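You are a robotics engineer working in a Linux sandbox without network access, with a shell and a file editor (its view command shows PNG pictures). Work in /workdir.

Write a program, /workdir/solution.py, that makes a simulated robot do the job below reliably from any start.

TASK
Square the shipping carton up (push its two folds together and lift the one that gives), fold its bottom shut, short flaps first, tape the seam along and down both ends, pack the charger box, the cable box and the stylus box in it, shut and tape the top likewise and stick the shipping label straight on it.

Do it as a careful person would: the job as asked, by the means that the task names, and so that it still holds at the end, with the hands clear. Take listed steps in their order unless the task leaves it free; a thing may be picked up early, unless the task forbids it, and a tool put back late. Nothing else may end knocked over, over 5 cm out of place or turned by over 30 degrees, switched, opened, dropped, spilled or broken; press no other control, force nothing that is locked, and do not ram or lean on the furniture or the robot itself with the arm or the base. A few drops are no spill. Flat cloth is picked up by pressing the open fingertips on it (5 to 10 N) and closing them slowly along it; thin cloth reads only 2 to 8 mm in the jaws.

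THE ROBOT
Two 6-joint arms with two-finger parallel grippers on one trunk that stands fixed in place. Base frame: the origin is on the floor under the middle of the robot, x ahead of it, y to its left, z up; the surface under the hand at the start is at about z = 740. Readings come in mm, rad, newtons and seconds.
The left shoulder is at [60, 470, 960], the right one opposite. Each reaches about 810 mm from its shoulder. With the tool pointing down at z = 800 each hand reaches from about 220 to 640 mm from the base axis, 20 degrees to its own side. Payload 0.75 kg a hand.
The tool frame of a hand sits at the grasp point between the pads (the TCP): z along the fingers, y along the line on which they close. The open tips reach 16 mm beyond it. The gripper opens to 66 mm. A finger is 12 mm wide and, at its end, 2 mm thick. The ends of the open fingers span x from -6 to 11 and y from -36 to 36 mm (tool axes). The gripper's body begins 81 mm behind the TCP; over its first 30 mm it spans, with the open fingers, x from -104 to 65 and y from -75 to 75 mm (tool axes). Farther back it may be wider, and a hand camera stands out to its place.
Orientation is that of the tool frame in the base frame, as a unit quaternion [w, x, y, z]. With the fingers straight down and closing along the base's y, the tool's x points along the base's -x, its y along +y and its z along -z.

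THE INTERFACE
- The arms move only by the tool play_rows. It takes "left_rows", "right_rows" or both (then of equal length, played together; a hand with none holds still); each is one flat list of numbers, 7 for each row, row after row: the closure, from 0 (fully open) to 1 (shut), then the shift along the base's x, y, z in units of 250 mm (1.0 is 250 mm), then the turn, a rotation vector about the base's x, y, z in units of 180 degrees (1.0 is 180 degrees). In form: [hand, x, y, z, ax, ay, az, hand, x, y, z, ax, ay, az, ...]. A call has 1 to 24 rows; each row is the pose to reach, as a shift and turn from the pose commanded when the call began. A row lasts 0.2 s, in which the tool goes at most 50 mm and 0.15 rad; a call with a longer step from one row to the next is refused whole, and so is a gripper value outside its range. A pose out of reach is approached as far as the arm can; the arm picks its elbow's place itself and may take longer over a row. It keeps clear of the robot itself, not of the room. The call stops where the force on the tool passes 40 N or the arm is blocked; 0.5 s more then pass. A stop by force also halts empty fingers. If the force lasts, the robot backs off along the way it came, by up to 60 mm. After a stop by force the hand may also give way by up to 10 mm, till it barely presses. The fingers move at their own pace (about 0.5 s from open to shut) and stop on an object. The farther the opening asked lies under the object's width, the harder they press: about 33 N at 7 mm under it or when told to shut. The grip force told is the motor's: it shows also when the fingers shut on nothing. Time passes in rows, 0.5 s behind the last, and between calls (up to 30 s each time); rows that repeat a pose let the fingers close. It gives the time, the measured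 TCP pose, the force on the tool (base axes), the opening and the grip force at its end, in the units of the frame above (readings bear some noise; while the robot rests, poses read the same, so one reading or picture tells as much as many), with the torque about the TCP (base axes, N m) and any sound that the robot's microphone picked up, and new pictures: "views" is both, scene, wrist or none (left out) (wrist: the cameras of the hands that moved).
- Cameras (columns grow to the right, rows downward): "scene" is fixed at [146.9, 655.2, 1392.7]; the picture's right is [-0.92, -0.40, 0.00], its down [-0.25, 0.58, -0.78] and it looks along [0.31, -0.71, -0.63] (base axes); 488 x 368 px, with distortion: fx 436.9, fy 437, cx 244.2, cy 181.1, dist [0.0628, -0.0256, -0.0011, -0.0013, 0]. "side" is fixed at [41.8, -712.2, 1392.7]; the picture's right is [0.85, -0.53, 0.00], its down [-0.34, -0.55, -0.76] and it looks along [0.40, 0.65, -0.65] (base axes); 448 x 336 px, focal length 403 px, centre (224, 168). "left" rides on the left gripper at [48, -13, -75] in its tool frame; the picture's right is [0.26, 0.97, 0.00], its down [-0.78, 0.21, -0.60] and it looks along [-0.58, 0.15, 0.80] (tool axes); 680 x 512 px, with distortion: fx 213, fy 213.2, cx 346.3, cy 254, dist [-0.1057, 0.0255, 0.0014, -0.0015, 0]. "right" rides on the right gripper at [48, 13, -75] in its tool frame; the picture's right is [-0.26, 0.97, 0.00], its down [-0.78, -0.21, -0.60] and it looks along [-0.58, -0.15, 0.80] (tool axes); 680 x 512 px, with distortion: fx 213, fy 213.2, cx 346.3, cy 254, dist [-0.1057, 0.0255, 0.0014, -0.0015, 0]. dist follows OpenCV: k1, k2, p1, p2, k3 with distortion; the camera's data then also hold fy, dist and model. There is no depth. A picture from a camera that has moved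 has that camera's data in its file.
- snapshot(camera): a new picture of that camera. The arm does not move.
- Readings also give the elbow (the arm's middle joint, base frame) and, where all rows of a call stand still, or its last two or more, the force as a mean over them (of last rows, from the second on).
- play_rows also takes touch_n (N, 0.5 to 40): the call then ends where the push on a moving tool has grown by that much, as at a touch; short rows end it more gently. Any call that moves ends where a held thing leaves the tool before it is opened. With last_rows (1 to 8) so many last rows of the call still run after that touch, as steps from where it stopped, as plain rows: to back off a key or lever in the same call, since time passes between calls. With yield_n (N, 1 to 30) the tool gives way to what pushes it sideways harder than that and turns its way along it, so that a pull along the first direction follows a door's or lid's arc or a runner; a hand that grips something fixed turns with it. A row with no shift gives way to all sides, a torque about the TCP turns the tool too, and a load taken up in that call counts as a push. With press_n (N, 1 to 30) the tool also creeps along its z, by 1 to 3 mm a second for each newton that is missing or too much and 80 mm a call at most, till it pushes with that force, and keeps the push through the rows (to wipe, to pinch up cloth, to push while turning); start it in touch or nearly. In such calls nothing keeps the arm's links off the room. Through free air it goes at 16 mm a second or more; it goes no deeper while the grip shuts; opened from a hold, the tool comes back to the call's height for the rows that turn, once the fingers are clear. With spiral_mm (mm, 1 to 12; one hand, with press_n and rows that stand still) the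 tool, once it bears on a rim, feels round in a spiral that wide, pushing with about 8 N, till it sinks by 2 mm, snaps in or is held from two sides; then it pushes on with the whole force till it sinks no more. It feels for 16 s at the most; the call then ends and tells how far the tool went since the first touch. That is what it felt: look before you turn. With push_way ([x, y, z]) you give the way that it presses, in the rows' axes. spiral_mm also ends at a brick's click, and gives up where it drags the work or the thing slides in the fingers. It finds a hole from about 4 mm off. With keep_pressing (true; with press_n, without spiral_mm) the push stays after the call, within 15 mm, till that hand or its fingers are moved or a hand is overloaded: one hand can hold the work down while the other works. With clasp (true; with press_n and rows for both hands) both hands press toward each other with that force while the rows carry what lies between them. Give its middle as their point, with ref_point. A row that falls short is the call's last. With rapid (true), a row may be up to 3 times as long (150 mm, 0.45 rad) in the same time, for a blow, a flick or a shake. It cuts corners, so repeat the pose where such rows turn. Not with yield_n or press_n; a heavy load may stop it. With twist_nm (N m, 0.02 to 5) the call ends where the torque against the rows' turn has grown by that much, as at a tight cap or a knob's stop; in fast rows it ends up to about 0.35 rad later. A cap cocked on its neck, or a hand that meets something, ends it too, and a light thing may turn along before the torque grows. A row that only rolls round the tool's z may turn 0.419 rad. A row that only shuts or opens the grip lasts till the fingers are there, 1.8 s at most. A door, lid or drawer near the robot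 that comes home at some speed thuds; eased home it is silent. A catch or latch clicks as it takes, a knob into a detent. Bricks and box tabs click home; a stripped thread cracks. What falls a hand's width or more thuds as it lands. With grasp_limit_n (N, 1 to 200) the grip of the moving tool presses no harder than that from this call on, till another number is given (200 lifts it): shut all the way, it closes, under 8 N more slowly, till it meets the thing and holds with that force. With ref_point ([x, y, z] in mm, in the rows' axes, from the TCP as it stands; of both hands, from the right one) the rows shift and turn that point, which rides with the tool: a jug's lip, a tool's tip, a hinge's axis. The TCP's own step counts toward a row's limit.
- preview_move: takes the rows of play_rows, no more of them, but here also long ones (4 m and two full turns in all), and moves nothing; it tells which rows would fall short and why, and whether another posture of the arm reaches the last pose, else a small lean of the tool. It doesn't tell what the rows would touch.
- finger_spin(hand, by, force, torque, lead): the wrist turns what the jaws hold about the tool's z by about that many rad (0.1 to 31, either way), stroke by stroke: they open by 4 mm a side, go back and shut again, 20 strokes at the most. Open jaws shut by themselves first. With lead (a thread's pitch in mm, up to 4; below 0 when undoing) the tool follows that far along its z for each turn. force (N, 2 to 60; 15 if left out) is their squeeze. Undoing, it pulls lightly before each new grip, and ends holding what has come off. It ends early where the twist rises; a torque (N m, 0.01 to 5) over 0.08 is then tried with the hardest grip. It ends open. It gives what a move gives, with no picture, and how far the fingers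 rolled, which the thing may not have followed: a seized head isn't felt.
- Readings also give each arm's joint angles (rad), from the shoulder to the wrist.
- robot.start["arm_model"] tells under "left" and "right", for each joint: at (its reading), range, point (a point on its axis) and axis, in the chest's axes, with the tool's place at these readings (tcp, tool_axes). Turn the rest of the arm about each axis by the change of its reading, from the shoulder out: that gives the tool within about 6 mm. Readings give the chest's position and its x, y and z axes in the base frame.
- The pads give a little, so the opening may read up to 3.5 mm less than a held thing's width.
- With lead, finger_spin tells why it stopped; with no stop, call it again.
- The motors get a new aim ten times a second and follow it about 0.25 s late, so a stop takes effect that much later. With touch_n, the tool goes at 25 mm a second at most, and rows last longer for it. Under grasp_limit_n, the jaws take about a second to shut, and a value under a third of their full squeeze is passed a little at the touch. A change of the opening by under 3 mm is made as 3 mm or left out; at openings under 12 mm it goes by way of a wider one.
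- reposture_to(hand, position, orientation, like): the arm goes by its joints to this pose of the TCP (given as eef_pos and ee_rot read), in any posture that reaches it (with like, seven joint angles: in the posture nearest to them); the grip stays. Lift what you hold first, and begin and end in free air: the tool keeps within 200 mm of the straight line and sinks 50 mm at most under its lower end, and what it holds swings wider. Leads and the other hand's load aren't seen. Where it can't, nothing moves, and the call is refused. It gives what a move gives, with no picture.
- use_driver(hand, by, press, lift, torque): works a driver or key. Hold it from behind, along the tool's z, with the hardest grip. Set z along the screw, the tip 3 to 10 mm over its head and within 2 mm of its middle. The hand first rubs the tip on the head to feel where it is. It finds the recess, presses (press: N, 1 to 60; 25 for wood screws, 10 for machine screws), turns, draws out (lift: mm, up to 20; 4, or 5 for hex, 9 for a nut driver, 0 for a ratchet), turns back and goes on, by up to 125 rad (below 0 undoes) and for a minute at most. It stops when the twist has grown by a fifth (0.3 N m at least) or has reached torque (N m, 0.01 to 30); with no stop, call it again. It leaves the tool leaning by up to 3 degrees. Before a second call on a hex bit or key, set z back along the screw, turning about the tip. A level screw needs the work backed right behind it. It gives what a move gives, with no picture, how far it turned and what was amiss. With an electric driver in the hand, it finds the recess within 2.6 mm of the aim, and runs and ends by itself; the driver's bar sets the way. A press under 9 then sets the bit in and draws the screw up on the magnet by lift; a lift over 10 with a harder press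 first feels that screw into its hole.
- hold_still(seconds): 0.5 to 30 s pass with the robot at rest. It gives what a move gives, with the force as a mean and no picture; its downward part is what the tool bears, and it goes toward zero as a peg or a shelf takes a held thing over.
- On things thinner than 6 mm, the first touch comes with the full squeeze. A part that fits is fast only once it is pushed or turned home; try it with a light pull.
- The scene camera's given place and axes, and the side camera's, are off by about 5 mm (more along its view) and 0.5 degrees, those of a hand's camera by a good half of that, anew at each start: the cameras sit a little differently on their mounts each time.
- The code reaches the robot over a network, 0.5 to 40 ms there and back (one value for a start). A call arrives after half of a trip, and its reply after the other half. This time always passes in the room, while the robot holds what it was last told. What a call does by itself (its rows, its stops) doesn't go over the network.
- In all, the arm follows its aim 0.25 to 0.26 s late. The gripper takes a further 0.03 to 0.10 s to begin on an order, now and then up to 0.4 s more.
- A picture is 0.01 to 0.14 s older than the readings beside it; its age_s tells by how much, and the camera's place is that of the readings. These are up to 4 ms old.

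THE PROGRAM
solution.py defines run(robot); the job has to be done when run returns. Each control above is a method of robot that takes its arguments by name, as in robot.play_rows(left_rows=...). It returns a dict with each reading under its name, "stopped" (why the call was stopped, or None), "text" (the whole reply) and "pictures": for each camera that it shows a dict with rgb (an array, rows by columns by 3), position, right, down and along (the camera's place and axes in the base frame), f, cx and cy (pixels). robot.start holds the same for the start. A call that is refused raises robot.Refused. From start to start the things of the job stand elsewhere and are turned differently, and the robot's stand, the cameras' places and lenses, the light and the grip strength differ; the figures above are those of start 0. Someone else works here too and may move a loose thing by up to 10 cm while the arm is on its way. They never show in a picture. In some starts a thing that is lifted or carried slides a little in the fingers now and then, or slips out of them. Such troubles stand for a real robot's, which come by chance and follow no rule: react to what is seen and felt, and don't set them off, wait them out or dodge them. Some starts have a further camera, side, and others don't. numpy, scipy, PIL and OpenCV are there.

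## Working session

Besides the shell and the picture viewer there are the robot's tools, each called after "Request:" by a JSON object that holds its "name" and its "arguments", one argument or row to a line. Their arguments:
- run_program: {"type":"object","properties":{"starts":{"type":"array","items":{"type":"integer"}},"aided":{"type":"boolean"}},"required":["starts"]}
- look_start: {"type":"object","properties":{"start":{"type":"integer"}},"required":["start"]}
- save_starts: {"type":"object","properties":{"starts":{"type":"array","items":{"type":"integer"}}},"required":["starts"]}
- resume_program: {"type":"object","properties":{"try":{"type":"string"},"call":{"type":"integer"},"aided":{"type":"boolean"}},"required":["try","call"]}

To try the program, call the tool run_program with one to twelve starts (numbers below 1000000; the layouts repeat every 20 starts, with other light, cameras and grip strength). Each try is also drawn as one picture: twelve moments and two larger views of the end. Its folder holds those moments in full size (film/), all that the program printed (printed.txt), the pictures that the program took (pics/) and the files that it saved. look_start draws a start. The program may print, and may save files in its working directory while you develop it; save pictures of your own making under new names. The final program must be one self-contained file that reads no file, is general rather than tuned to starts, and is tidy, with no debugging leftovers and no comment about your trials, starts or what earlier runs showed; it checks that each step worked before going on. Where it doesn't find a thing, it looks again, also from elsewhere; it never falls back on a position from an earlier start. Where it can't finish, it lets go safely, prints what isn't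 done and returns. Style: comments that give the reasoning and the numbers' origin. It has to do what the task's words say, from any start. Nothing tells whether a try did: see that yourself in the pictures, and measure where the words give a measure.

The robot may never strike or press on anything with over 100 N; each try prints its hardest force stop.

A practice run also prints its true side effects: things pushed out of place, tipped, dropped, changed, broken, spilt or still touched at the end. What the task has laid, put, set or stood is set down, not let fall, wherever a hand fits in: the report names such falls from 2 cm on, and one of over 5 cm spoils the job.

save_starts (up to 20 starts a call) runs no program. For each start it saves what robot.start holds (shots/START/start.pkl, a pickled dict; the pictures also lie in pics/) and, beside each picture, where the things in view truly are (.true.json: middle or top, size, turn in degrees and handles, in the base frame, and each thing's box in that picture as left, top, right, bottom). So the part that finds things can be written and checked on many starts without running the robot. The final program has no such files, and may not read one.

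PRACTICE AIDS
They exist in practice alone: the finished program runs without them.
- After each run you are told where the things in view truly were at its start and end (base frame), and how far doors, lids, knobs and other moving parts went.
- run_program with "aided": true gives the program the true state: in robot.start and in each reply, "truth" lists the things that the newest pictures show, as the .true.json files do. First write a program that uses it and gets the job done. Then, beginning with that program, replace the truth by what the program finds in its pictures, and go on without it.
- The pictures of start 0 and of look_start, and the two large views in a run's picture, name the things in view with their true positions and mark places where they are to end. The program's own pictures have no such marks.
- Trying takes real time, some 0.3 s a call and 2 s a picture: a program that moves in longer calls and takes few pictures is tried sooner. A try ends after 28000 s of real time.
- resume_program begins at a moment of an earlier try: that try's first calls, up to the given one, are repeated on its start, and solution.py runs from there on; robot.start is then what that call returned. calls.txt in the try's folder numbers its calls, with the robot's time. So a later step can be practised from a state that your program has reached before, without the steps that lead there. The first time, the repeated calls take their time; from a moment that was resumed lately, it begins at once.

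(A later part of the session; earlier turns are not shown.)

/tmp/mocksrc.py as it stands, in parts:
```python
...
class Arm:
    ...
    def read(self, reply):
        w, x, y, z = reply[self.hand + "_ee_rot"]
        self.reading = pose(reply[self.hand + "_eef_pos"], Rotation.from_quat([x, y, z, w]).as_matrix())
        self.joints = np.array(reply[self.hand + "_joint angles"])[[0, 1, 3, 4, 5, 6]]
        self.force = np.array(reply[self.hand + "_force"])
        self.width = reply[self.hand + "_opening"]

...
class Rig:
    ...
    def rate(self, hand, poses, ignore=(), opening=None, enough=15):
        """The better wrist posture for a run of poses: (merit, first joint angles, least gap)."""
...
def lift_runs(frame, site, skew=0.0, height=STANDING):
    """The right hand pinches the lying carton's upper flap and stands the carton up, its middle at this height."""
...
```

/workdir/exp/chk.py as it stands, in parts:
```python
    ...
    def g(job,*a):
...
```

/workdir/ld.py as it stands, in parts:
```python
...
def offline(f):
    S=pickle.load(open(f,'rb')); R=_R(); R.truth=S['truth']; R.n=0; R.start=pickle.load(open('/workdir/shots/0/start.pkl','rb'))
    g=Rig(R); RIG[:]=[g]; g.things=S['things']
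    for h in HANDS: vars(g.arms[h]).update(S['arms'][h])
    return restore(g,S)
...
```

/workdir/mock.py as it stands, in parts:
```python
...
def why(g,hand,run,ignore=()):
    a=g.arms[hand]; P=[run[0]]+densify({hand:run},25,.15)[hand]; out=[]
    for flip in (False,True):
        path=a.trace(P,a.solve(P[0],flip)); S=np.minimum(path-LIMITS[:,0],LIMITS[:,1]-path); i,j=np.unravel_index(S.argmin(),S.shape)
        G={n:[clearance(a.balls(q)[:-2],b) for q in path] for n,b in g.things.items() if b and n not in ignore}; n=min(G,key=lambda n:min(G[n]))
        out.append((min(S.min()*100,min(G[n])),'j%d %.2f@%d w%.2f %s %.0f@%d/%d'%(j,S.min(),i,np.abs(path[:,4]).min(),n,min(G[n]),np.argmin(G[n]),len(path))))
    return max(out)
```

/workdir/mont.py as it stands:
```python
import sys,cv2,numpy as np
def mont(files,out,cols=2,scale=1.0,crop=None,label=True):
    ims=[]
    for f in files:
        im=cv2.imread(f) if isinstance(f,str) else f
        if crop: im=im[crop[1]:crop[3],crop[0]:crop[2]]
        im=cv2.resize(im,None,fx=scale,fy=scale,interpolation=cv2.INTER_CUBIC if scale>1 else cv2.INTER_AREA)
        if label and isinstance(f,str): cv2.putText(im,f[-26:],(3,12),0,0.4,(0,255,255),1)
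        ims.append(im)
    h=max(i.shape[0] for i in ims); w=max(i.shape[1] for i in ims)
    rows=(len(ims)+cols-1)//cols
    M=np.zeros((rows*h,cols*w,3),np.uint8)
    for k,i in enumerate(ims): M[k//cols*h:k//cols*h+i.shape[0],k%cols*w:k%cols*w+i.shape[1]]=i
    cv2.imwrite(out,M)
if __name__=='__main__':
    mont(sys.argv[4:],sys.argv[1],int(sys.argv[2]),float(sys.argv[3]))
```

```bash
cd /workdir && cat src/20_motion.py && cat mock.py && cat mk20
```

```text
# ----------------------------------------------------------------------- arms
# The readings come from the motors. What truly holds differs from them by a fixed offset in each
# joint and a shift of the arm's foot, and the hand's camera sits a little off its place. All poses
# in the task's steps are true ones; Arm converts.

ROW_UNITS = vec(250, 250, 250, np.pi, np.pi, np.pi)
STICTION = vec(3, 10, 7.5, 4, 4, 3) / 1000       # rad that each joint trails its command, measured
SAG = vec(0, 67, 15, 85, 85, 0) / 1e6            # rad for each mm of lever, measured
NO_LOAD = np.zeros((0, 4))


class Arm:
    def __init__(self, hand):
        self.hand = hand
        self.error = np.zeros(15)     # joint offsets (6), shift of the foot (3), camera mount (6)
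        self.friction = STICTION
        self.opening = 66.0
        self.load = NO_LOAD           # balls round what the hand holds, in the tool frame

    def read(self, reply):
        w, x, y, z = reply[self.hand + "_ee_rot"]
        self.reading = pose(reply[self.hand + "_eef_pos"], Rotation.from_quat([x, y, z, w]).as_matrix())
        self.joints = np.array(reply[self.hand + "_joint angles"])[[0, 1, 3, 4, 5, 6]]
        self.force = np.array(reply[self.hand + "_force"])
        self.width = reply[self.hand + "_opening"]

    def forget(self):
        """At the start and after a stop the rows count from the command that holds the arm where it is."""
        self.q, self.way = self.joints, np.zeros(6)
        self.sent = self.command(self.q)

    def true(self, q, error=None):
        error = self.error if error is None else error
        return moved(forward(self.hand, q + error[:6]), error[6:9])

    @property
    def tool(self):
        """Where the tool truly is."""
        return self.true(self.joints) @ inv(forward(self.hand, self.joints)) @ self.reading

    @property
    def goal(self):
        """Where the tool was last told to be."""
        return self.true(self.q)

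    def solve(self, tool, flip):
        return inverse(self.hand, moved(tool, -self.error[6:9]), flip) - self.error[:6]

    def trace(self, poses, q):
        """Joint angles along the poses, going on from q; angles run on past their limits."""
        path = []
        for tool in poses:
            both = [self.solve(tool, flip) for flip in (False, True)]
            both = [q + wrap(b - q, 2 * np.pi) for b in both]
            q = min(both, key=lambda b: np.abs(b - q).sum())
            path.append(q)

    def command(self, q, blocked=False, trim=0):
        """The pose to ask for so that the joints, which trail and sag, come to q; blocked ones do not turn."""
        if not blocked:
            self.way = np.clip(self.way + (q - self.q) / 0.002, -1, 1)
        self.q = q
        # Sag and the shoulder's friction grow with the lever (mm) of the weight beyond each joint.
        tool, axes, points = chain(self.hand, q)
        middles = np.tile((points[3] + tool[:3, 3]) / 2, (6, 1))
        middles[1] = 0.35 * points[2] + 0.4 * points[3] + 0.25 * tool[:3, 3]
        lever = (np.cross(middles - points, -EZ) * axes).sum(1)
        self.friction = STICTION + vec(0, 23e-6, 0, 0, 0, 0) * np.abs(lever)
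        return forward(self.hand, q + self.way * self.friction - SAG * lever + trim)

    def balls(self, q, opening=None):
        """Balls (x, y, z, radius) that cover the arm, its hand and its load."""
        half = (self.opening if opening is None else opening) / 2
        tool, _, points = chain(self.hand, q + self.error[:6])
        fingers = [(x, s * (half + y), z, r) for s in (-1, 1) for x, y, z, r in FINGER]
        local = np.vstack([fingers, BODY, (48, 13 * SIDE[self.hand], -80, 21), self.load])
        links = [points[3] + s * (points[2] - points[3]) for s in np.linspace(0, 1, 7)] + [(points[1] + points[2]) / 2]
        centres = np.vstack([at(tool, local[:, :3]), links]) + self.error[6:9]
        return np.c_[centres, np.r_[local[:, 3], 40, 40, 42, 42, 42, 45, 55, 55]]


# The gripper as balls in the tool frame, from the task sheet and from the hands' views of each other.
FINGER = [(2, 1, 12, 4), (3, 3, 0, 7), (5, 7, -18, 12), (8, 12, -42, 20), (6, 14, -68, 22)]
BODY = [(-5, y, -100, 26) for y in (-56, -28, 0, 28, 56)] + [
    (-55, 0, -108, 28), (-82, 0, -108, 27), (0, 0, -135, 40), (0, 0, -170, 40)]


def block(frame, size, centre=(0, 0, 0)):
    """An obstacle: the inverse of its pose and half its size."""
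    return inv(frame @ pose(centre)), np.asarray(size, float) / 2


def clearance(balls, blocks, others=None):
    """The least gap between the balls and the blocks or the other balls."""
    frames, halves = np.array([b[0] for b in blocks]), np.array([b[1] for b in blocks])
    out = np.abs(balls[:, :3] @ frames[:, :3, :3].transpose(0, 2, 1) + frames[:, None, :3, 3]) - halves[:, None]
    gaps = np.linalg.norm(np.maximum(out, 0), axis=2) + np.minimum(out.max(2), 0) - balls[:, 3]
    if others is None:
        return gaps.min()
    apart = np.linalg.norm(balls[:, None, :3] - others[:, :3], axis=2) - balls[:, 3:] - others[:, 3]
    return min(gaps.min(), apart.min())


def slack(path):
    """How far the joints stay from their limits, in rad."""
    return min((path - LIMITS[:, 0]).min(), (LIMITS[:, 1] - path).min())


def densify(waypoints, mm, rad):
    """Straight lines through the waypoints ({hand: poses}) in steps that all hands take together."""
    lists = list(waypoints.values())
    out = [[] for _ in lists]
    for i in range(1, len(lists[0])):
        steps = int(max(max(np.divide(gap(w[i - 1], w[i]), (mm, rad))) for w in lists)) + 1
        for rows, w in zip(out, lists):
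            rows += [blend(w[i - 1], w[i], (k + 1) / steps) for k in range(steps)]
    return dict(zip(waypoints, out))


def between(a, b, rad):
    steps = int(np.abs((b - a) * (2, 2, 1.5, 1, 1, 0.7)).max() / rad) + 1
    return [a + (b - a) * (k + 1) / steps for k in range(steps)]


def find_way(start, goal, free):
    """Joint waypoints from start to goal by two random trees that grow together (RRT-Connect)."""
    def open_line(a, b):
        return all(free(q) for q in between(a, b, 0.05))

    if open_line(start, goal):
        return [start, goal]
    random = np.random.default_rng(0)
    trees = [[[start]], [[goal]]]
    for round_ in range(1500):
        spread = vec(0.4, 0.5, 0.5, 0.6, 0.6, 0.6) * (0.5 + round_ / 150)
        target = start + (goal - start) * random.uniform(-0.1, 1.1) + random.normal(size=6) * spread
        target = np.clip(target, LIMITS[:, 0] + 0.1, LIMITS[:, 1] - 0.1)
        ends = []
        for tree in trees[::1 if round_ % 2 else -1]:
            branch = min(tree, key=lambda b: np.abs(b[-1] - target).sum())
            reached = list(itertools.takewhile(free, between(branch[-1], target, 0.05)))
            if not reached:
                break
            tree.append(branch + [reached[-1]])
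            ends.append(reached[-1])
            target = reached[-1]
        if len(ends) == 2 and np.allclose(*ends):
            way = trees[0][-1] + trees[1][-1][-2::-1]
            way = [start] + [q for a, b in zip(way, way[1:]) for q in between(a, b, 0.3)]
            short = [0]
            while short[-1] < len(way) - 1:
                short.append(next((k for k in range(len(way) - 1, short[-1] + 1, -1)
                                   if open_line(way[short[-1]], way[k])), short[-1] + 1))
            return [way[k] for k in short]
    raise Failed("no free way for the arm")


class Rig:
    """Both arms, and the things that they have to keep clear of."""

    def __init__(self, robot):
        self.robot = robot
        self.arms = {hand: Arm(hand) for hand in HANDS}
        self.fixed = {name: View(picture).camera for name, picture in robot.start["pictures"].items() if name not in HANDS}
        self.take(robot.start)
        for arm in self.arms.values():
            arm.forget()
        # The robot's platform has its top at z = 833 and its front at x = 175; commands lead the hand by up to 9 mm.
        self.things = {"table": [block(shift(400, 0, TABLE - 100), (3000, 3000, 200))],
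                       "robot": [block(shift(0, 0, 815), (368, 1240, 40))]
                       + [block(pose(shoulder(h)), (190, 190, 200), (0, 0, -60)) for h in HANDS]}

    def take(self, reply):
        self.reply = reply
        for arm in self.arms.values():
            arm.read(reply)

    def other(self, hand):
        return self.arms[HANDS[hand == "left"]]

    def blocks(self, ignore=()):
        return [b for name, group in self.things.items() if name not in ignore for b in group]

    def room(self, hand, q, ignore=(), opening=None):
        """The gap between this arm at q and all else."""
        arm, other = self.arms[hand], self.other(hand)
        room = clearance(arm.balls(q, opening)[:-2], self.blocks(ignore), None if "arm" in ignore else other.balls(other.q))
        if room < 30:
            # The robot keeps clear of its own body by its readings, errors and all.
            as_read = arm.balls(q - arm.error[:6], opening)[:-2] - np.r_[arm.error[6:9], 0]
            room = min(room, clearance(as_read, self.things["robot"]))
        return room

    def play(self, paths, rest=0, blocked=False, **options):
        """Run joint paths of equal length. False if the robot stopped on the way."""
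        return self.send({hand: [self.arms[hand].command(q, blocked) for q in paths[hand]] for hand in paths}, rest, **options)

    def send(self, commands, rest=0, **options):
        arms = [self.arms[hand] for hand in commands]
        rows = densify({arm.hand: [arm.sent] + commands[arm.hand] for arm in arms}, 48, 0.145)
        rows = {hand: poses + poses[-1:] * rest for hand, poses in rows.items()}
        for first in range(0, len(rows[arms[0].hand]), 24):
            part = {a.hand + "_rows": [float(x) for t in rows[a.hand][first:first + 24]
                                       for x in (1 - a.opening / 66, *offset(a.sent, t) / ROW_UNITS)] for a in arms}
            self.take(self.robot.play_rows(**part, **options))
            if self.reply["stopped"]:
                for arm in self.arms.values():
                    arm.forget()
                return False
            if "out of reach" in self.reply["text"]:
                # The call has ended at a pose that is not told; a move to where it is makes it known.
                for arm in arms:
                    arm.forget()
                    with contextlib.suppress(self.robot.Refused):
                        self.reposture(arm.hand, arm.joints)
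                return False
            for arm in arms:
                arm.sent = rows[arm.hand][first:first + 24][-1]
        return True

    def line(self, waypoints, speed=100, rest=0, **options):
        """Straight lines through true poses ({hand: pose or poses}), at about this speed in mm/s."""
        waypoints = {hand: [self.arms[hand].goal] + list(np.reshape(w, (-1, 4, 4))) for hand, w in waypoints.items()}
        paths = {hand: self.arms[hand].trace(poses, self.arms[hand].q)
                 for hand, poses in densify(waypoints, speed / 5, min(speed / 1200, 0.12)).items()}
        if min(slack(path) for path in paths.values()) < -0.01:
            raise Failed("a move lies out of the arm's reach")
        while not self.play(paths, rest, **options):
            # Card that comes free from between open jaws stops a call too, but is no loss: the line goes on from there.
            hand = next((h for h in paths if "(%s hand): the held thing left" % h in str(self.reply["stopped"])), None)
            if not hand or self.arms[hand].opening == 0 or len(paths[hand]) == 1:
                return False
            done = min(np.abs(paths[hand] - self.arms[hand].joints).sum(1).argmin() + 1, len(paths[hand]) - 1)
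            paths = {h: path[done:] for h, path in paths.items()}
        return True

    def settle(self, *hands, within=1.5, tries=3):
        """Take out what the joints still lack; only for hands that touch nothing."""
        for _ in range(tries):
            commands = {}
            for arm in (a for a in map(self.arms.get, hands) if gap(a.tool, a.goal)[0] > within):
                # Friction swallows small reversals, so a joint that went too far backs off and comes the same way again.
                q, lack = arm.q, arm.q - arm.trace([arm.tool], arm.q)[0]
                again = (np.abs(lack) > 0.001) & (lack * arm.way < np.abs(lack))
                back = arm.command(q - np.where(arm.way < 0, -0.005, 0.005) * again, trim=lack)
                commands[arm.hand] = [back] * 3 + [arm.command(q, trim=lack)]
            if not commands or not self.send(commands):
                return
            # Rows are relative, so counting from the plain command keeps the correction for later moves.
            for arm in map(self.arms.get, commands):
                arm.sent = arm.command(arm.q)

    def insist(self, *hands):
        """Ask once more for what soft joints under load have not given."""
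        arms = [self.arms[hand] for hand in hands]
        self.move({a.hand: moved(a.goal, np.clip(a.goal[:3, 3] - a.tool[:3, 3], -18, 18)) for a in arms}, 60)

    def grip(self, openings, rest=0, **options):
        for hand, opening in openings.items():
            self.arms[hand].opening = opening
        return self.play({hand: [self.arms[hand].q] for hand in openings}, rest, **options)

    def rate(self, hand, poses, ignore=(), opening=None, enough=15):
        """The better wrist posture for a run of poses: (merit, first joint angles, least gap)."""
        arm = self.arms[hand]
        poses = [poses[0]] + densify({hand: poses}, 25, 0.15)[hand]
        best = (-np.inf, None, -np.inf)
        for flip in (False, True):
            path = arm.trace(poses, arm.solve(poses[0], flip))
            spare = slack(path)
            if spare < 0.03 or np.abs(path[:, 4]).min() < 0.12:
                continue
            gap_ = min(self.room(hand, q, ignore, opening) for q in path)
            # A straight wrist swings round fast, so it costs merit, as do joints near their ends.
            swing = np.abs(np.diff(path[:, 3])).max(initial=0)
            merit = (min(gap_, enough) + 30 * min(spare, 0.25) - 60 * max(swing - 0.25, 0)
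                     - 0.5 * np.abs(path[0] - arm.q).sum() - 2 * max(np.abs(path[:, 3]).max() - 1.6, 0))
            best = max(best, (merit, path[0], gap_), key=lambda b: b[0])
        return best

    def best(self, hand, runs, ignore=(), opening=None, enough=15):
        """Of several runs of poses the best one's number, its first joint angles and its least gap."""
        rated = [self.rate(hand, run, ignore, opening, enough) for run in runs]
        k = max(range(len(runs)), key=lambda k: rated[k][0])
        return k, rated[k][1], rated[k][2]

    def approach(self, hand, runs, ignore=(), least=0, opening=None):
        """Go to where the best of the runs begins; gives its number."""
        k, q, gap_ = self.best(hand, runs, ignore, opening)
        print("   approach", hand, k, "of", len(runs), "gap %.0f" % gap_, q)
        if gap_ < least:
            raise Failed("the %s hand has no room" % hand)
        self.travel(hand, q)
        self.settle(hand)
        return k

    def move(self, waypoints, speed=100, rest=0, **options):
        """A line that nothing should stop."""
        if not self.line(waypoints, speed, rest, **options):
            raise Failed("a move was stopped (%s)" % (self.reply["stopped"] or "out of reach"))

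    def travel(self, hand, goal, ignore=(), margin=30):
        """Go to joint angles, or to a pose, round all that is known to stand in the way."""
        arm = self.arms[hand]
        if np.ndim(goal) == 2:
            goal = self.rate(hand, [goal], ignore)[1]
            if goal is None:
                raise Failed("a place lies out of the arm's reach")
        if np.abs(goal - arm.q).max() < 0.01:
            return
        ends = [(arm.true(q), self.room(hand, q, ignore)) for q in (arm.q, goal)]

        def free(q):
            # The margin narrows toward an end that is itself close to something.
            tool = arm.true(q)
            need = min(margin, *(gap_ - 2 + 0.15 * gap(tool, end)[0] for end, gap_ in ends))
            return self.room(hand, q, ignore) >= need

        way = find_way(arm.q, goal, free)
        path = [q for a, b in zip(way, way[1:]) for q in between(a, b, 0.11)]
        # Poses do not tell the wrist which way to bend on from straight; there it goes by its joints.
        straight = ndimage.binary_dilation([abs(q[4]) < 0.15 for q in path])
        for by_joints, run in itertools.groupby(zip(straight, path), key=lambda s: s[0]):
            run = [q for _, q in run]
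            if not (all(self.reposture(hand, q) for q in run[::-6][::-1]) if by_joints else self.play({hand: run})):
                raise Failed("the %s arm did not get through" % hand)

    def reposture(self, hand, q):
        arm, tool = self.arms[hand], forward(hand, q)
        x, y, z, w = Rotation.from_matrix(tool[:3, :3]).as_quat()
        self.take(self.robot.reposture_to(hand=hand, position=tool[:3, 3].tolist(), orientation=[w, x, y, z],
                                          like=np.insert(q, 2, 0).tolist()))
        for stopped in self.arms.values() if self.reply["stopped"] else [arm]:
            stopped.forget()
        arm.sent = arm.reading
        return not self.reply["stopped"]
"offline kinematic dry run: python3 mock.py [layouts]"
import glob,pickle,json,sys,time,io,contextlib,traceback
src=''.join(open(f).read() for f in sorted(glob.glob('/workdir/src/*.py')))
src=src.replace('if before > 360:','if True:').replace('if 4 < before - apart() < 10:','if True:').replace('arm.width < 12','False')
open('/tmp/mocksrc.py','w').write(src); exec(compile(src,'/tmp/mocksrc.py','exec'))
np.set_printoptions(precision=1,suppress=True,linewidth=200)
def things(s): return pickle.load(open('/workdir/layouts.pkl','rb'))[s]
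class Bot:
    n=0
    def hold_still(s,**k): pass
def send(self,commands,rest=0,**o):
    self.robot.n+=1
    for h in commands:
        a=self.arms[h]; a.joints=a.q; a.reading=forward(h,a.q); a.width=a.opening
        r=self.room(h,a.q,('carton','flaps','worked flaps','table','gun','label','feeder',*BOXES))
        if r<WORST[0]: B=a.balls(a.q)[:-2]; WORST[:]=r,h,['%s:%d'%(f.name,f.lineno) for f in traceback.extract_stack() if f.name[0]!='<'][:-4][-3:]+[n for n,b in self.things.items() if b and abs(clearance(B,b)-r)<.01]
    self.reply={'stopped':None,'heard':'rip snap'}; return True
def reposture(self,h,q):
    a=self.arms[h]; a.joints=a.q=q; a.reading=forward(h,q); return True
Rig.send=send; Rig.reposture=reposture; Rig.settle=lambda *a,**k:None
WORST=[99]
nop=lambda *a,**k:None
st=cs=watch_gun=watch_label=look_round=look=record=nop
def sight_gun(job): return True
def fit_held_label(v,p): return np.eye(4),1
def sight_stuck_label(job):
    sight_carton(job); return None if 'label' in job.rig.things else inv(job.carton.frame)@over_carton(job,0,0)
def tp(T,n): t=T[n]; return flat_pose(t['centre'][0],t['centre'][1],t['yaw'],t['centre'][2])
def sight_box(*a): return True
def find_box(job,box): job.put_inside(box)
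shade=nop
def sight_flat(job): park(job.rig,'left'); gaze(job.rig,'right',job.flat[:3,3],(0,20),(80,),330,(0,180))
def sight_carton(job,hands=HANDS): carton_views(job,hands); job.doubts=[]
def tape_gaps(job,v):
    if not job.carton.taped: job.m=0
    if job.m==1: job.m=2; return vec(50,60)
    return vec(*([-50,60],0,[-50,-60],[])[job.m])
_ls=lay_strip
def lay_strip(job): _ls(job); job.m+=1
def sight_hold(job):
    l=LEAN-8*job.carton.turned+DL; set_hold(job,inv(raised(np.eye(4),90,l))@turn(EY,90,(150,0,-29)))
def sight_label(job,move=True):
    if move: gaze(job.rig,'left',job.label[:3,3],(-20,-50),(65,),170,(0,180,90,-90))
import os; DL=float(os.environ.get("DL",0))
EDGES=[(249,444),(189,348),(198,396),(288,390),(198,396),(243,387),(291,300),(198,300),(186,393),(177,342),(249,348),(174,396),(243,339),(200,350),(192,495),(177,345),(294,300),(294,291),(291,396),(189,393)]
def setup(s):
    T=things(s); R=Bot(); R.start=pickle.load(open(f'/workdir/shots/{s}/start.pkl','rb')); g=Rig(R); job=Job(g)
    F=tp(T,'shipping carton')@turn(EZ,90)@shift(0,-74,0); F[2,3]=TABLE; job.lay_flat(F)
    for b in job.boxes.values(): job.put(b,tp(T,b.name))
    job.put_gun(tp(T,'red tape gun')@shift(0,2,0)); job.gun_place=job.gun; job.put_label(tp(T,'shipping label')@turn(EZ,90))
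    F=tp(T,'leaflet'); F[2,3]=TABLE; job.put_leaflet(F)
    job.front,job.left_edge=EDGES[s]
    for h in HANDS: park(g,h)
    return job
if __name__=='__main__':
  for s in map(int,sys.argv[1:]) if sys.argv[1:] else range(20):
    out=io.StringIO(); t=time.time(); msg='ok'; name='setup'; W=[]
    with contextlib.redirect_stdout(out):
        try:
            job=setup(s)
            for name,f in STEPS[1:]:
                WORST[:]=[99]; print('==',name); f(job)
                if WORST[0]<8: W.append('%s %.0f %s %s'%(name,*WORST))
        except Exception as e: msg='%s: %r in %s'%(name,e,[f.name for f in traceback.extract_tb(e.__traceback__)][1:]); traceback.print_exc(file=sys.stdout)
    open('/tmp/mock%d.txt'%s,'w').write(out.getvalue())
    print(s,'%.0fs'%(time.time()-t),msg,W,flush=True)
def why(g,hand,run,ignore=()):
    a=g.arms[hand]; P=[run[0]]+densify({hand:run},25,.15)[hand]; out=[]
    for flip in (False,True):
        path=a.trace(P,a.solve(P[0],flip)); S=np.minimum(path-LIMITS[:,0],LIMITS[:,1]-path); i,j=np.unravel_index(S.argmin(),S.shape)
        G={n:[clearance(a.balls(q)[:-2],b) for q in path] for n,b in g.things.items() if b and n not in ignore}; n=min(G,key=lambda n:min(G[n]))
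        out.append((min(S.min()*100,min(G[n])),'j%d %.2f@%d w%.2f %s %.0f@%d/%d'%(j,S.min(),i,np.abs(path[:,4]).min(),n,min(G[n]),np.argmin(G[n]),len(path))))
    return max(out)
#!/bin/bash
cd /workdir; export OMP_NUM_THREADS=1 OPENBLAS_NUM_THREADS=1
python3 mock.py 0 1 2 3 4 5 6 7 8 9 > /tmp/m1.txt 2>&1 & sleep 1; python3 mock.py 10 11 12 13 14 15 16 17 18 19 > /tmp/m2.txt 2>&1; wait; cat /tmp/m1.txt /tmp/m2.txt | cut -c1-250
```

```bash
cd /workdir && cat src/58_sight.py && cat src/45_carton.py && cat ld.py && cat go
```

```text
# ------------------------------------------------------------------- looking

def survey_views(rig, attempt=0):
    """Views of the whole table; each further attempt takes them from other places."""
    views = []
    for hand, spots in (("right", ((330, -270, 80), (620, -250, 55), (420, -590, 80))),
                        ("left", ((300, 40, 88), (520, 40, 65), (380, 300, 85)))):
        park(rig, HANDS[hand == "left"])
        for x, y, dip in spots:
            target = vec(x + (0, 40, -40)[attempt], y + (0, 90, -90)[attempt], TABLE)
            gaze(rig, hand, target, (0, 20 * SIDE[hand]), (dip,), 340 if dip > 60 else 420, (0, 180))
            views.append(look(rig, hand))
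    park(rig, "left")
    return views + [look(rig, name) for name in rig.fixed]


def seek(job, name, spot, views=None):
    """Look over the table, again and again, till spot finds its thing in the views."""
    if not (views and spot(views)) and not any(spot(survey_views(job.rig, attempt)) for attempt in range(3)):
        raise Failed("the %s is not found" % name)


def table_top(job):
    return job.front, job.front + 600, -900, job.left_edge - 15


def survey(job):
    rig = job.rig
    # Till the things are found, the arms keep above the low ones and away from the leaflet at the back.
    rig.things["unknown"] = [block(shift(400, 0, TABLE), (1000, 2000, 180)), block(shift(780, -200, TABLE), (500, 1200, 540))]
    flat, views = calibrate(rig)
    job.lay_flat(flat)
    views += survey_views(rig)
    shade(job, views)
    find_table(job, views)
    seek(job, "leaflet", lambda v: spot_leaflet(job, v), views)
    seek(job, "label", lambda v: spot_label(job, v, table_top(job)), views)
    seek_gun(job, views)
    job.gun_place = job.gun
    for box in job.boxes.values():
        seek(job, box.name, lambda v: spot_box(job, v, table_top(job), box, [box.size]), views)
    del rig.things["unknown"]


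def sight_box(job, hand, box):
    """Is the box still under this hand? If so, its place is known more exactly."""
    return spot_box(job, [look(job.rig, hand)], around(box.frame, 110), box, [box.size])


def find_box(job, box):
    """A box that has fallen may lie on any face, and also in the carton."""
    if job.carton and job.carton.turned and shows_inside(job, box):
        return job.put_inside(box)
    length, width, height = BOXES[box.name]
    sizes = [(length, width, height), (length, height, width)] + [(width, height, length)] * (length < 100)
    seek(job, box.name, lambda views: spot_box(job, views, table_top(job), box, sizes))


def sight_flat(job):
    rig = job.rig
    park(rig, "left")
    for reach, dip in ((130, 80), (250, 70), (250, 88)):
        gaze(rig, "right", job.flat[:3, 3], (0, 20), (dip,), 330, (0, 180))
        views = look_round(rig)
        shade(job, views, "carton")
        region = around(job.flat, reach)
        flat = find_flat(views[1], region[:2], region[2:], yaw_of(job.flat) + vec(-45, 46))
        flat, share = fit_lying(views, CARD, flat, lambda eye: flat_outline()[:10], (10, 6, 3))
        print('   flat share %.2f' % share)
        if share > 0.5:
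            return job.lay_flat(flat)
    raise Failed("the flat carton is not found")


def carton_views(job, hands, distance=350):
    """Views from all cameras; these hands first turn theirs to the carton."""
    middle = at(job.carton.frame, (0, 0, 25))
    for hand in hands:
        gaze(job.rig, hand, middle, np.array((65, 80)) * SIDE[hand], (45,), distance)
    views = look_round(job.rig)
    shade(job, views, "carton", "flaps", "worked flaps")
    return views


def sight_carton(job, hands=HANDS):
    """A true fit explains 60 to 85 % of the visible edges, one that is a centimetre off about half."""
    for distance, reach, least in ((350, 120, 0.58), (400, 270, 0.45)):
        views = carton_views(job, hands, distance)
        carton, share = measure_carton(views, job.carton, 36)
        if share < 0.68:
            carton, share = surest([(carton, share)] + [measure_carton(views, guess, reach) for guess in [job.carton] + job.doubts])
        print('   carton share %.2f' % share)
        if share > least:
            job.doubts = []
            job.set_carton(carton)
            return views
    raise Failed("the carton is not found")


def shows_inside(job, box):
    """Does the box's colour show in the carton, on a third of its narrow side at least?"""
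    gaze(job.rig, "right", job.carton.frame[:3, 3], (0, 30), (80, 88), 230, (0, 180, 90, -90))
    view = look(job.rig, "right")
    x, y = np.meshgrid(np.arange(-70, 71, CELL), np.arange(-105, 106, CELL))
    points = at(job.carton.frame, np.dstack([x, y, np.full(x.shape, 30 - RIM[LEFT])]))
    pixels = view.project(points)
    area = CELL ** 2 * (view.sees(pixels) & (view.like(BOX_COLOURS[box.name], pixels) > 0.5)).sum()
    print('   inside', box.name, area)
    return area > BOXES[box.name][0] * BOXES[box.name][2] / 3


def seek_gun(job, views=None):
    seek(job, "tape gun", lambda v: spot_gun(job, v, table_top(job)), views)


def sight_gun(job):
    """Does the gun still lie where it was thought to? One on its back may not show from so near."""
    before = job.gun
    if spot_gun(job, [look(job.rig, "right")], around(job.gun, 200)) or before[2, 2] < 0:
        return gap(before, job.gun)[0] < 25
    seek_gun(job)
    return False


def sight_hold(job):
    view, tool = look(job.rig, "right"), job.rig.arms["right"].tool
    view.free[:] = 1
    gun, share = fit_hold(view, tool @ job.hold)
    print('   hold share %.2f' % share)
    if share < 0.4:
        raise Failed("the tape gun is not in the hand")
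    set_hold(job, inv(tool) @ gun)


def sight_label(job, move=True):
    if move:
        gaze(job.rig, "left", job.label[:3, 3], (-20, -50), (65,), 170, (0, 180, 90, -90))
    if not spot_label(job, [look(job.rig, "left")], around(job.label, 170)):
        seek(job, "label", lambda views: spot_label(job, views, table_top(job)))


def sight_held_label(job):
    """How the label sits in the left hand, which holds it over the carton."""
    pinch = over_carton(job, *LAYING[0][:2])
    gaze(job.rig, "right", at(pinch, (40, 0, -30)), (90,), (60, 70), 170, (0, 180))
    slide, share = fit_held_label(look(job.rig, "right"), pinch)
    if share < 0.4:
        raise Failed("the label is not in the hand")
    return slide


def sight_stuck_label(job):
    """The label in the carton's frame; None if it is not on the carton."""
    label, share = find_label(sight_carton(job), 2 * TOP, around(job.carton.frame, 150))
    print('   stuck label share %.2f' % share)
    return inv(job.carton.frame) @ label if share > 0.4 else None


# ----------------------------------------------------------------- the carton
# Its frame: origin in its middle, y along the seams toward its left end, z toward the flaps that
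# are worked on. The sizes are measured on the flat carton; the walls are hinged at their inner faces.

LONG, WIDE, BOARD, FLAP = 220.0, 150.0, 3.5, 76.0
FAR, LEFT, NEAR, RIGHT = range(4)
RIM = (50.5, 47.0, 50.5, 47.0)          # the flaps' creases, from the middle
STANDING = RIM[FAR] + FLAP               # the middle's height while it stands on its open flaps
SPAN = (LONG, WIDE, LONG, WIDE)
UPPER_FLAPS, LOWER_FLAPS = 0, 1


class Carton:
    def __init__(self, frame, skew=0.0):
        self.frame = frame
        self.skew = skew                 # degrees by which the end walls stand off square
        self.flaps = np.zeros((2, 4))    # degrees by which each flap is folded in
        self.taped = False               # tape holds the upper flaps shut

    @property
    def stands(self):
        return self.frame[2, 2] > 0.7

    @property
    def turned(self):
        """It has been turned over: its shut bottom is the lower end."""
        return self.flaps[LOWER_FLAPS].min() > 80

    def moved_to(self, frame, skew=None):
        other = Carton(frame, self.skew if skew is None else skew)
        other.flaps, other.taped = self.flaps.copy(), self.taped
        return other

    def wall(self, side):
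        """A wall's frame: origin in the middle of the board, x outward, z as the carton's."""
        s = np.radians(self.skew)
        place = (shift(0, LONG / 2, 0) @ turn(EZ, 90 + self.skew) if side % 2
                 else shift(WIDE / 2 * np.cos(s), WIDE / 2 * np.sin(s), 0))
        return self.frame @ turn(EZ, 180 * (side // 2)) @ place @ shift(BOARD / 2, 0, 0)

    def flap(self, side, end=UPPER_FLAPS, angle=None):
        """A flap's frame: origin in the middle of its crease, x out of its outer face, z toward its edge."""
        angle = self.flaps[end, side] if angle is None else angle
        return self.wall(side) @ turn(EX, 180 * end) @ shift(0, 0, RIM[side]) @ turn(EY, -angle)

    def panels(self):
        """Middle and size of each wall and flap."""
        return [(self.wall(k), (BOARD, SPAN[k], 2 * RIM[k])) for k in range(4)] + [
            (self.flap(k, end) @ shift(0, 0, FLAP / 2), (BOARD, SPAN[k] - 6, FLAP)) for end in (0, 1) for k in range(4)]

    def blocks(self):
        return [block(*panel) for panel in self.panels()]

    def changed(self, x=0, y=0, yaw=0, skew=0, *flaps):
        """A copy that is shifted on the table, turned about its middle, sheared, and has its upper flaps folded on."""
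        other = self.moved_to(nudged(self.frame, vec(x, y, 0, 0, 0, np.radians(yaw))), self.skew + skew)
        if not self.stands:
            other.frame[2, 3] = TABLE + BOARD + WIDE / 2 * np.cos(np.radians(other.skew))
        other.flaps[UPPER_FLAPS, :len(flaps)] += np.multiply(flaps, not self.taped)
        return other

    def flap_edges(self, side, end=UPPER_FLAPS, angle=None):
        """A flap's three free edges; the long one in two halves."""
        half = SPAN[side] / 2 - 3
        corners = at(self.flap(side, end, angle), [(1, -half, 0), (1, -half, FLAP), (1, 0, FLAP), (1, half, FLAP), (1, half, 0)])
        return list(zip(corners, corners[1:]))

    def edges(self):
        """The walls' corners and creases, and the flaps' edges; of flaps that are taped shut only two ends show."""
        edges = []
        for side in range(4):
            half, rim = SPAN[side] / 2 + BOARD / 2, RIM[side]
            corners = at(self.wall(side), [(0, -half, rim), (0, half, rim), (0, half, -rim), (0, -half, -rim)])
            edges += list(zip(corners, corners[1:]))
            edges += self.flap_edges(side)[::3] * (side in (FAR, NEAR)) if self.taped else self.flap_edges(side)
            edges += [] if self.turned else self.flap_edges(side, LOWER_FLAPS)
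        return edges
import glob,pickle,json,os
for f in sorted(glob.glob("/workdir/src/*.py")): exec(compile(open(f).read(),f,"exec"))
from mont import mont
np.set_printoptions(precision=2,suppress=True,linewidth=200)
def last(k=1): return sorted(glob.glob('runs/*'))[-k]
def rpose(r,h):
    w,x,y,z=r[h+'_ee_rot']; return pose(r[h+'_eef_pos'],Rotation.from_quat([x,y,z,w]).as_matrix())
def q6(r,h): return np.array(r[h+'_joint angles'])[[0,1,3,4,5,6]]
def things(s):
    T={}
    for f in glob.glob(f'shots/{s}/pics/*.true.json'):
        for t in json.load(open(f))['things']: T[t['name']]=t
    return T
def load(D): return pickle.load(open(D+'/log.pkl','rb'))
def plane(v,T,u0,u1,v0,v1,s=2,grid=20,gain=1.0):
    "picture of the plane z=0 of frame T; columns = T's x, rows = T's y"
    X,Y=np.meshgrid(np.arange(u0,u1,1/s),np.arange(v0,v1,1/s)); P=at(T,np.dstack([X,Y,0*X]))
    im=np.clip(v.sample(v.rgb,v.project(P))*gain,0,255).astype(np.uint8)[:,:,::-1].copy()
    if grid:
        for x in range(-1000,1000,grid):
            if u0<x<u1: im[::3,int((x-u0)*s)]=(0,255,255); cv2.putText(im,str(x),(int((x-u0)*s)+1,10),0,.33,(0,0,255),1)
            if v0<x<v1: im[int((x-v0)*s),::3]=(0,255,255); cv2.putText(im,str(x),(0,int((x-v0)*s)-1),0,.33,(0,0,255),1)
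    return im
def views(f):
    out=[]
    for d in pickle.load(open(f,'rb')):
        v=View.__new__(View); vars(v).update(d); out.append(v)
    return out
def bgr(v): return np.clip(v.rgb,0,255).astype(np.uint8)[:,:,::-1].copy()
exec(open('/workdir/exp/h.py').read().replace('precision=1','precision=1'))
class _R: pass
def replay(D,n):
    "Rig-like state at reply n of run D"
    L=load(D); R=_R(); R.truth={}; R.n=n
    for d in L[:n]:
        for t in d.get('truth') or []: R.truth[t['name']]=dict(t,n=d['n'])
        if 'left_eef_pos' in d: R.start=dict(d,pictures={})
    g=Rig(R); RIG[:]=[g]
    for h in HANDS: g.arms[h].error=L[n-1]['err'][h]
    return g
exec(open('/workdir/exp/go.py').read())
def offline(f):
    S=pickle.load(open(f,'rb')); R=_R(); R.truth=S['truth']; R.n=0; R.start=pickle.load(open('/workdir/shots/0/start.pkl','rb'))
    g=Rig(R); RIG[:]=[g]; g.things=S['things']
    for h in HANDS: vars(g.arms[h]).update(S['arms'][h])
    return restore(g,S)
def records(D,kind=None):
    out=[]
    with open(D+'/data.pkl','rb') as f:
        while True:
            try: r=pickle.load(f)
            except EOFError: return out
            if kind is None or r['kind']==kind: out.append(r)
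def rviews(r):
    out=[]
    for d in r['views']:
        v=View.__new__(View); vars(v).update(d); v.rgb=cv2.imdecode(d['png'],1); v.free=cv2.imdecode(d['fpng'],0); v.prepare(); out.append(v)
    return out
def rjob(r):
    R=_R(); R.truth=r['truth']; R.n=r['n']; R.start=pickle.load(open('/workdir/shots/0/start.pkl','rb'))
    g=Rig(R); RIG[:]=[g]; g.things=dict(r['things']); g.fixed=r['fixed']
    for h in HANDS: vars(g.arms[h]).update(r['arms'][h])
    return restore(g,r)
def survey_dir(s): return sorted(glob.glob('/workdir/runs/07[789]_start%d'%s))[-1]
def drift(D):
    "calibrated frame <- true frame"
    r=next(iter(records(D,'survey'))); t=r['truth']['shipping carton']; F=flat_pose(*t['centre'][:2],t['yaw'])@turn(EZ,90)@shift(0,-74,0)
    return r['job']['flat']@inv(F)
def overlay(v,segs,img=None,size=300,colour=(0,255,0),pad=12,n=12):
    "crop round the segments, with dots on them"
    P=edge_points(segs,n)[0]; px=v.project(P); ok=px[:,0]>-500
    if ok.sum()<3: return np.zeros((size,size,3),np.uint8)
    px=px[ok]; H,W=v.rgb.shape[:2]; lo=np.maximum(px.min(0),0); hi=np.minimum(px.max(0),(W,H)); c=(lo+hi)/2; r=max((hi-lo).max()/2+pad,10); k=size/2/r
    im=cv2.warpAffine(bgr(v) if img is None else img,np.array([[k,0,size/2-k*c[0]],[0,k,size/2-k*c[1]]]),(size,size),flags=cv2.INTER_LINEAR)
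    for p in (px-c)*k+size/2: cv2.circle(im,(int(round(p[0])),int(round(p[1]))),1,colour,-1)
    return im
def tile(ims,cols,f='v/a.png'):
    ims=list(ims)+[np.zeros_like(ims[0])]*(-len(ims)%cols); cv2.imwrite(f,np.vstack([np.hstack(ims[i:i+cols]) for i in range(0,len(ims),cols)]))
#!/bin/bash
# go LAST [state.pkl] : build the pipeline (steps < LAST) with the logging harness (real perception)
cd /workdir
{ cat src/*.py exp/h.py exp/go.py exp/chk.py $MORE; echo "LAST=$1"; python3 -c "
import sys
print('STATE=',repr(open(sys.argv[1],'rb').read()) if len(sys.argv)>1 else None)" $2; } > solution.py
python3 -m py_compile solution.py && rm -rf __pycache__
```

```bash
cd /workdir && tail -60 runs/101_start77/out.txt | cut -c1-220; ls runs/101_start77 | head -30
cat > /tmp/w77.py <<'E'
import sys; sys.path.insert(0,'/workdir')
exec(open('/workdir/ld.py').read())
src=open('/workdir/mock.py').read(); exec(src[src.index('def why'):])
job=offline('/workdir/runs/101_start77/state_199.pkl'); g=job.rig
print(job.carton.frame, job.carton.skew, job.site, job.front, g.arms['right'].error)
g.arms['right'].opening=24
runs=lift_runs(job.carton.frame,job.site,job.carton.skew)
for r in runs: print(g.rate('right',r,('carton','flaps'))[2], why(g,'right',r,('carton','flaps')))
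E
python3 /tmp/w77.py
```

```text
   approach right 1 of 4 gap 146 [ 0.5  0.4  1.8  0.   0.9 -1.3]
   flat share 0.85
#167 sight_flat err -1 -3 -0.3
   flat [ 421.5 -268.2] 11.7
   approach left 3 of 16 gap 43 [0.9 0.7 1.4 0.8 0.4 0.5]
   approach right 0 of 2 gap 85 [-0.2  0.5  1.8  0.5  1.2 -0.6]
   ready [  -1.  -201.9    9. ]
#180  l[386 -73 750] e[ 1 -3  4] F[-2  6  8] w0 r[ 461 -444  779] e[-1  0  0] F[ 8 -2 -7] w66 C [ 406 -192  742] y-78 t0 wall 2,2 b:0,0,0?,0 t:0,0,0,0
   pushed [   2.7 -186.9   14.8] up 0.0 apart 369.3 inward 22
#185  l[391 -77 750] e[4 2 4] F[-10  19  13] w0 r[ 461 -428  784] e[  7 -21   1] F[ 16 -19  -6] w66 C [ 407 -195  742] y-78 t0 wall 4,4 b:0,0,0?,0 t:0,0,0,0
   lifted [   2.5 -173.3   68.4] apart 362.1 inward 15
#187 23 l[391 -77 750] e[5 2 4] F[-6 16 11] w0 r[ 459 -418  840] e[  5 -13   3] F[-2 -9 -5] w66 C [ 407 -195  742] y-78 t0 wall 25,25 b:0,0,0?,0 t:0,0,0,0
#188 82 l[391 -77 750] e[5 2 4] F[ 7 -6 -2] w0 r[ 436 -306  930] e[ 3 -1  5] F[14 -2  2] w65 C [ 407 -196  743] y-78 t0 wall 86,86 b:0,0,0?,0 t:0,0,0,0
#189 free l[378 -34 768] e[ 1  1 -1] F[  8 -11  -9] w0 r[ 424 -253  925] e[1 1 4] F[ 1 -1 -2] w65 C [ 405 -193  742] y-78 t0 wall 104,104 b:0,0,0?,0 t:0,0,0,0
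#192 134 l[ 313  375 1111] e[-2  1 -3] F[ 8 -3  3] w0 r[ 407 -173  880] e[1 3 4] F[-8 -4  4] w65 C [ 406 -190  742] y-77 t0 wall 135,135 b:0?,0,0,0 t:0,0,0,0
   carton share 0.82
#199 sight_carton [ 408. -204.  818.] y12 err [ 1 -2  0  0  0  0] skew -7 (-7) [ 2  3 -1 -3] ([ 0  0 -1  0])
   cpu 21 t 372 saved at 199
== 2 standing it up
   approach right 5 of 8 gap -1 [ 1.5  0.1  2.9 -2.   1.2  1.4]
Trouble with standing it up: the right hand has no room.
#201 TROUBLE Failed('the right hand has no room') work_at:2625 stand_up:1800 approach:465
#201  l[ 315  375 1115] e[0 0 1] F[ 9 -4  4] w0 r[ 380 -460 1064] e[-1  0 -2] F[ 9 -4  1] w24 C [ 405 -194  742] y-78 t0 wall 83,83 b:0,0,0,0 t:0?,0,0,0
   carton share 0.83
#211 sight_carton [ 408. -204.  818.] y12 err [ 1 -2  0  0  0  0] skew -6 (-7) [2 3 0 0] ([0 0 0 0])
   approach right 5 of 8 gap -2 [ 1.5  0.1  2.9 -2.   1.2  1.4]
Trouble with standing it up: the right hand has no room.
#213 TROUBLE Failed('the right hand has no room') work_at:2625 stand_up:1800 approach:465
#213  l[ 316  377 1112] e[ 0  2 -1] F[10 -5  5] w14 r[ 381 -459 1064] e[ 1  1 -1] F[0 0 4] w24 C [ 405 -194  742] y-78 t0 wall 83,83 b:0,0,0,0 t:0?,0,0,0
   carton share 0.82
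#223 sight_carton [ 408. -204.  818.] y12 err [ 1 -2  0  0  0  0] skew -6 (-7) [2 3 0 0] ([0 0 0 0])
   approach right 5 of 8 gap -2 [ 1.5  0.1  2.9 -2.   1.2  1.4]
Trouble with standing it up: the right hand has no room.
#225 TROUBLE Failed('the right hand has no room') work_at:2625 stand_up:1800 approach:465
#225  l[ 316  374 1112] e[ 0 -1 -1] F[10 -5  5] w28 r[ 382 -459 1064] e[ 2  1 -2] F[0 0 4] w24 C [ 405 -194  742] y-78 t0 wall 83,83 b:0,0,0,0 t:0?,0,0,0
   carton share 0.82
#235 sight_carton [ 408. -204.  818.] y12 err [ 1 -2  0  0  0  0] skew -6 (-7) [2 3 0 0] ([0 0 0 0])
   approach right 5 of 8 gap -2 [ 1.5  0.1  2.9 -2.   1.2  1.4]
Trouble with standing it up: the right hand has no room.
#237 TROUBLE Failed('the right hand has no room') work_at:2625 stand_up:1800 approach:465
#237  l[ 315  375 1113] e[ 0  0 -1] F[10 -4  5] w42 r[ 382 -460 1066] e[2 0 0] F[0 1 4] w24 C [ 405 -194  742] y-78 t0 wall 83,83 b:0,0,0,0 t:0?,0,0,0
   carton share 0.82
#247 sight_carton [ 408. -204.  818.] y12 err [ 1 -2  0  0  0  0] skew -6 (-7) [2 3 0 1] ([0 0 0 0])
   approach right 5 of 8 gap -2 [ 1.5  0.1  2.9 -2.   1.2  1.4]
Trouble with standing it up: the right hand has no room.
#249 TROUBLE Failed('the right hand has no room') work_at:2625 stand_up:1800 approach:465
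#249  l[ 315  375 1111] e[ 0  1 -3] F[ 9 -5  4] w56 r[ 381 -459 1065] e[1 1 0] F[0 0 4] w24 C [ 405 -194  742] y-78 t0 wall 83,83 b:0,0,0,0 t:0?,0,0,0
   carton share 0.82
#259 sight_carton [ 408. -204.  818.] y12 err [ 1 -2  0  0  0  0] skew -6 (-7) [2 3 0 0] ([0 0 0 0])
   approach right 5 of 8 gap -2 [ 1.5  0.1  2.9 -2.   1.2  1.4]
Trouble with standing it up: the right hand has no room.
#261 TROUBLE Failed('the right hand has no room') work_at:2625 stand_up:1800 approach:465
#261  l[ 317  376 1113] e[ 2  1 -1] F[10 -4  5] w66 r[ 381 -459 1063] e[ 1  1 -2] F[-4  2  0] w24 C [ 405 -194  742] y-78 t0 wall 83,83 b:0,0,0,0 t:0?,0,0,0
   carton share 0.82
#271 sight_carton [ 408. -204.  818.] y12 err [ 1 -2  0  0  0  0] skew -6 (-7) [2 3 0 1] ([0 0 0 0])
   approach right 5 of 8 gap -2 [ 1.5  0.1  2.9 -2.   1.2  1.4]
Trouble with standing it up: the right hand has no room.
#273 TROUBLE Failed('the right hand has no room') work_at:2625 stand_up:1800 approach:465
#273  l[ 315  376 1111] e[ 0  1 -3] F[ 9 -5  6] w66 r[ 382 -459 1064] e[ 1  0 -1] F[-1  0  4] w24 C [ 405 -194  742] y-78 t0 wall 83,83 b:0,0,0,0 t:0?,0,0,0
   cpu 5 t 480 GAVE UP at standing it up
calls.txt
data.pkl
film
film.png
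log.pkl
out.txt
pics
printed.txt
solution.py
state_199.pkl
state_61.pkl
[[   0.    -0.2   -1.   408.3]
 [   0.     1.    -0.2 -204.1]
 [   1.     0.     0.   818. ]
 [   0.     0.     0.     1. ]] -6.628321492173362 [[   1.    -0.2    0.   404. ]
 [   0.2    1.     0.  -212. ]
 [   0.     0.     1.   740. ]
 [   0.     0.     0.     1. ]] 294.0 [ 0.   0.  -0.  -0.  -0.   0.  -0.5 -1.2  0.4 -3.1  0.4  2.3 -0.  -0.  -0. ]
-inf (np.float64(-33.05389097837732), 'j4 -0.33@20 w0.93 robot 8@2/25')
-inf (np.float64(-25.24035351577941), 'j2 -0.25@20 w0.94 robot 7@2/25')
-inf (np.float64(-21.02190724873214), 'j3 -0.21@20 w0.70 robot 0@0/25')
-inf (np.float64(0.3603905034370247), 'j2 0.00@20 w0.71 robot 8@2/25')
-inf (np.float64(-36.37035911590814), 'j3 -0.36@20 w0.43 robot -5@0/25')
-1.3311534937876672 (np.float64(-1.3311534937876672), 'j2 0.17@20 w0.45 robot -1@0/25')
-inf (np.float64(-188.30310505460636), 'j5 -1.88@20 w0.22 robot -72@0/25')
-68.63698846813054 (np.float64(-68.63698846813054), 'j2 0.07@0 w0.20 robot -69@0/25')
```

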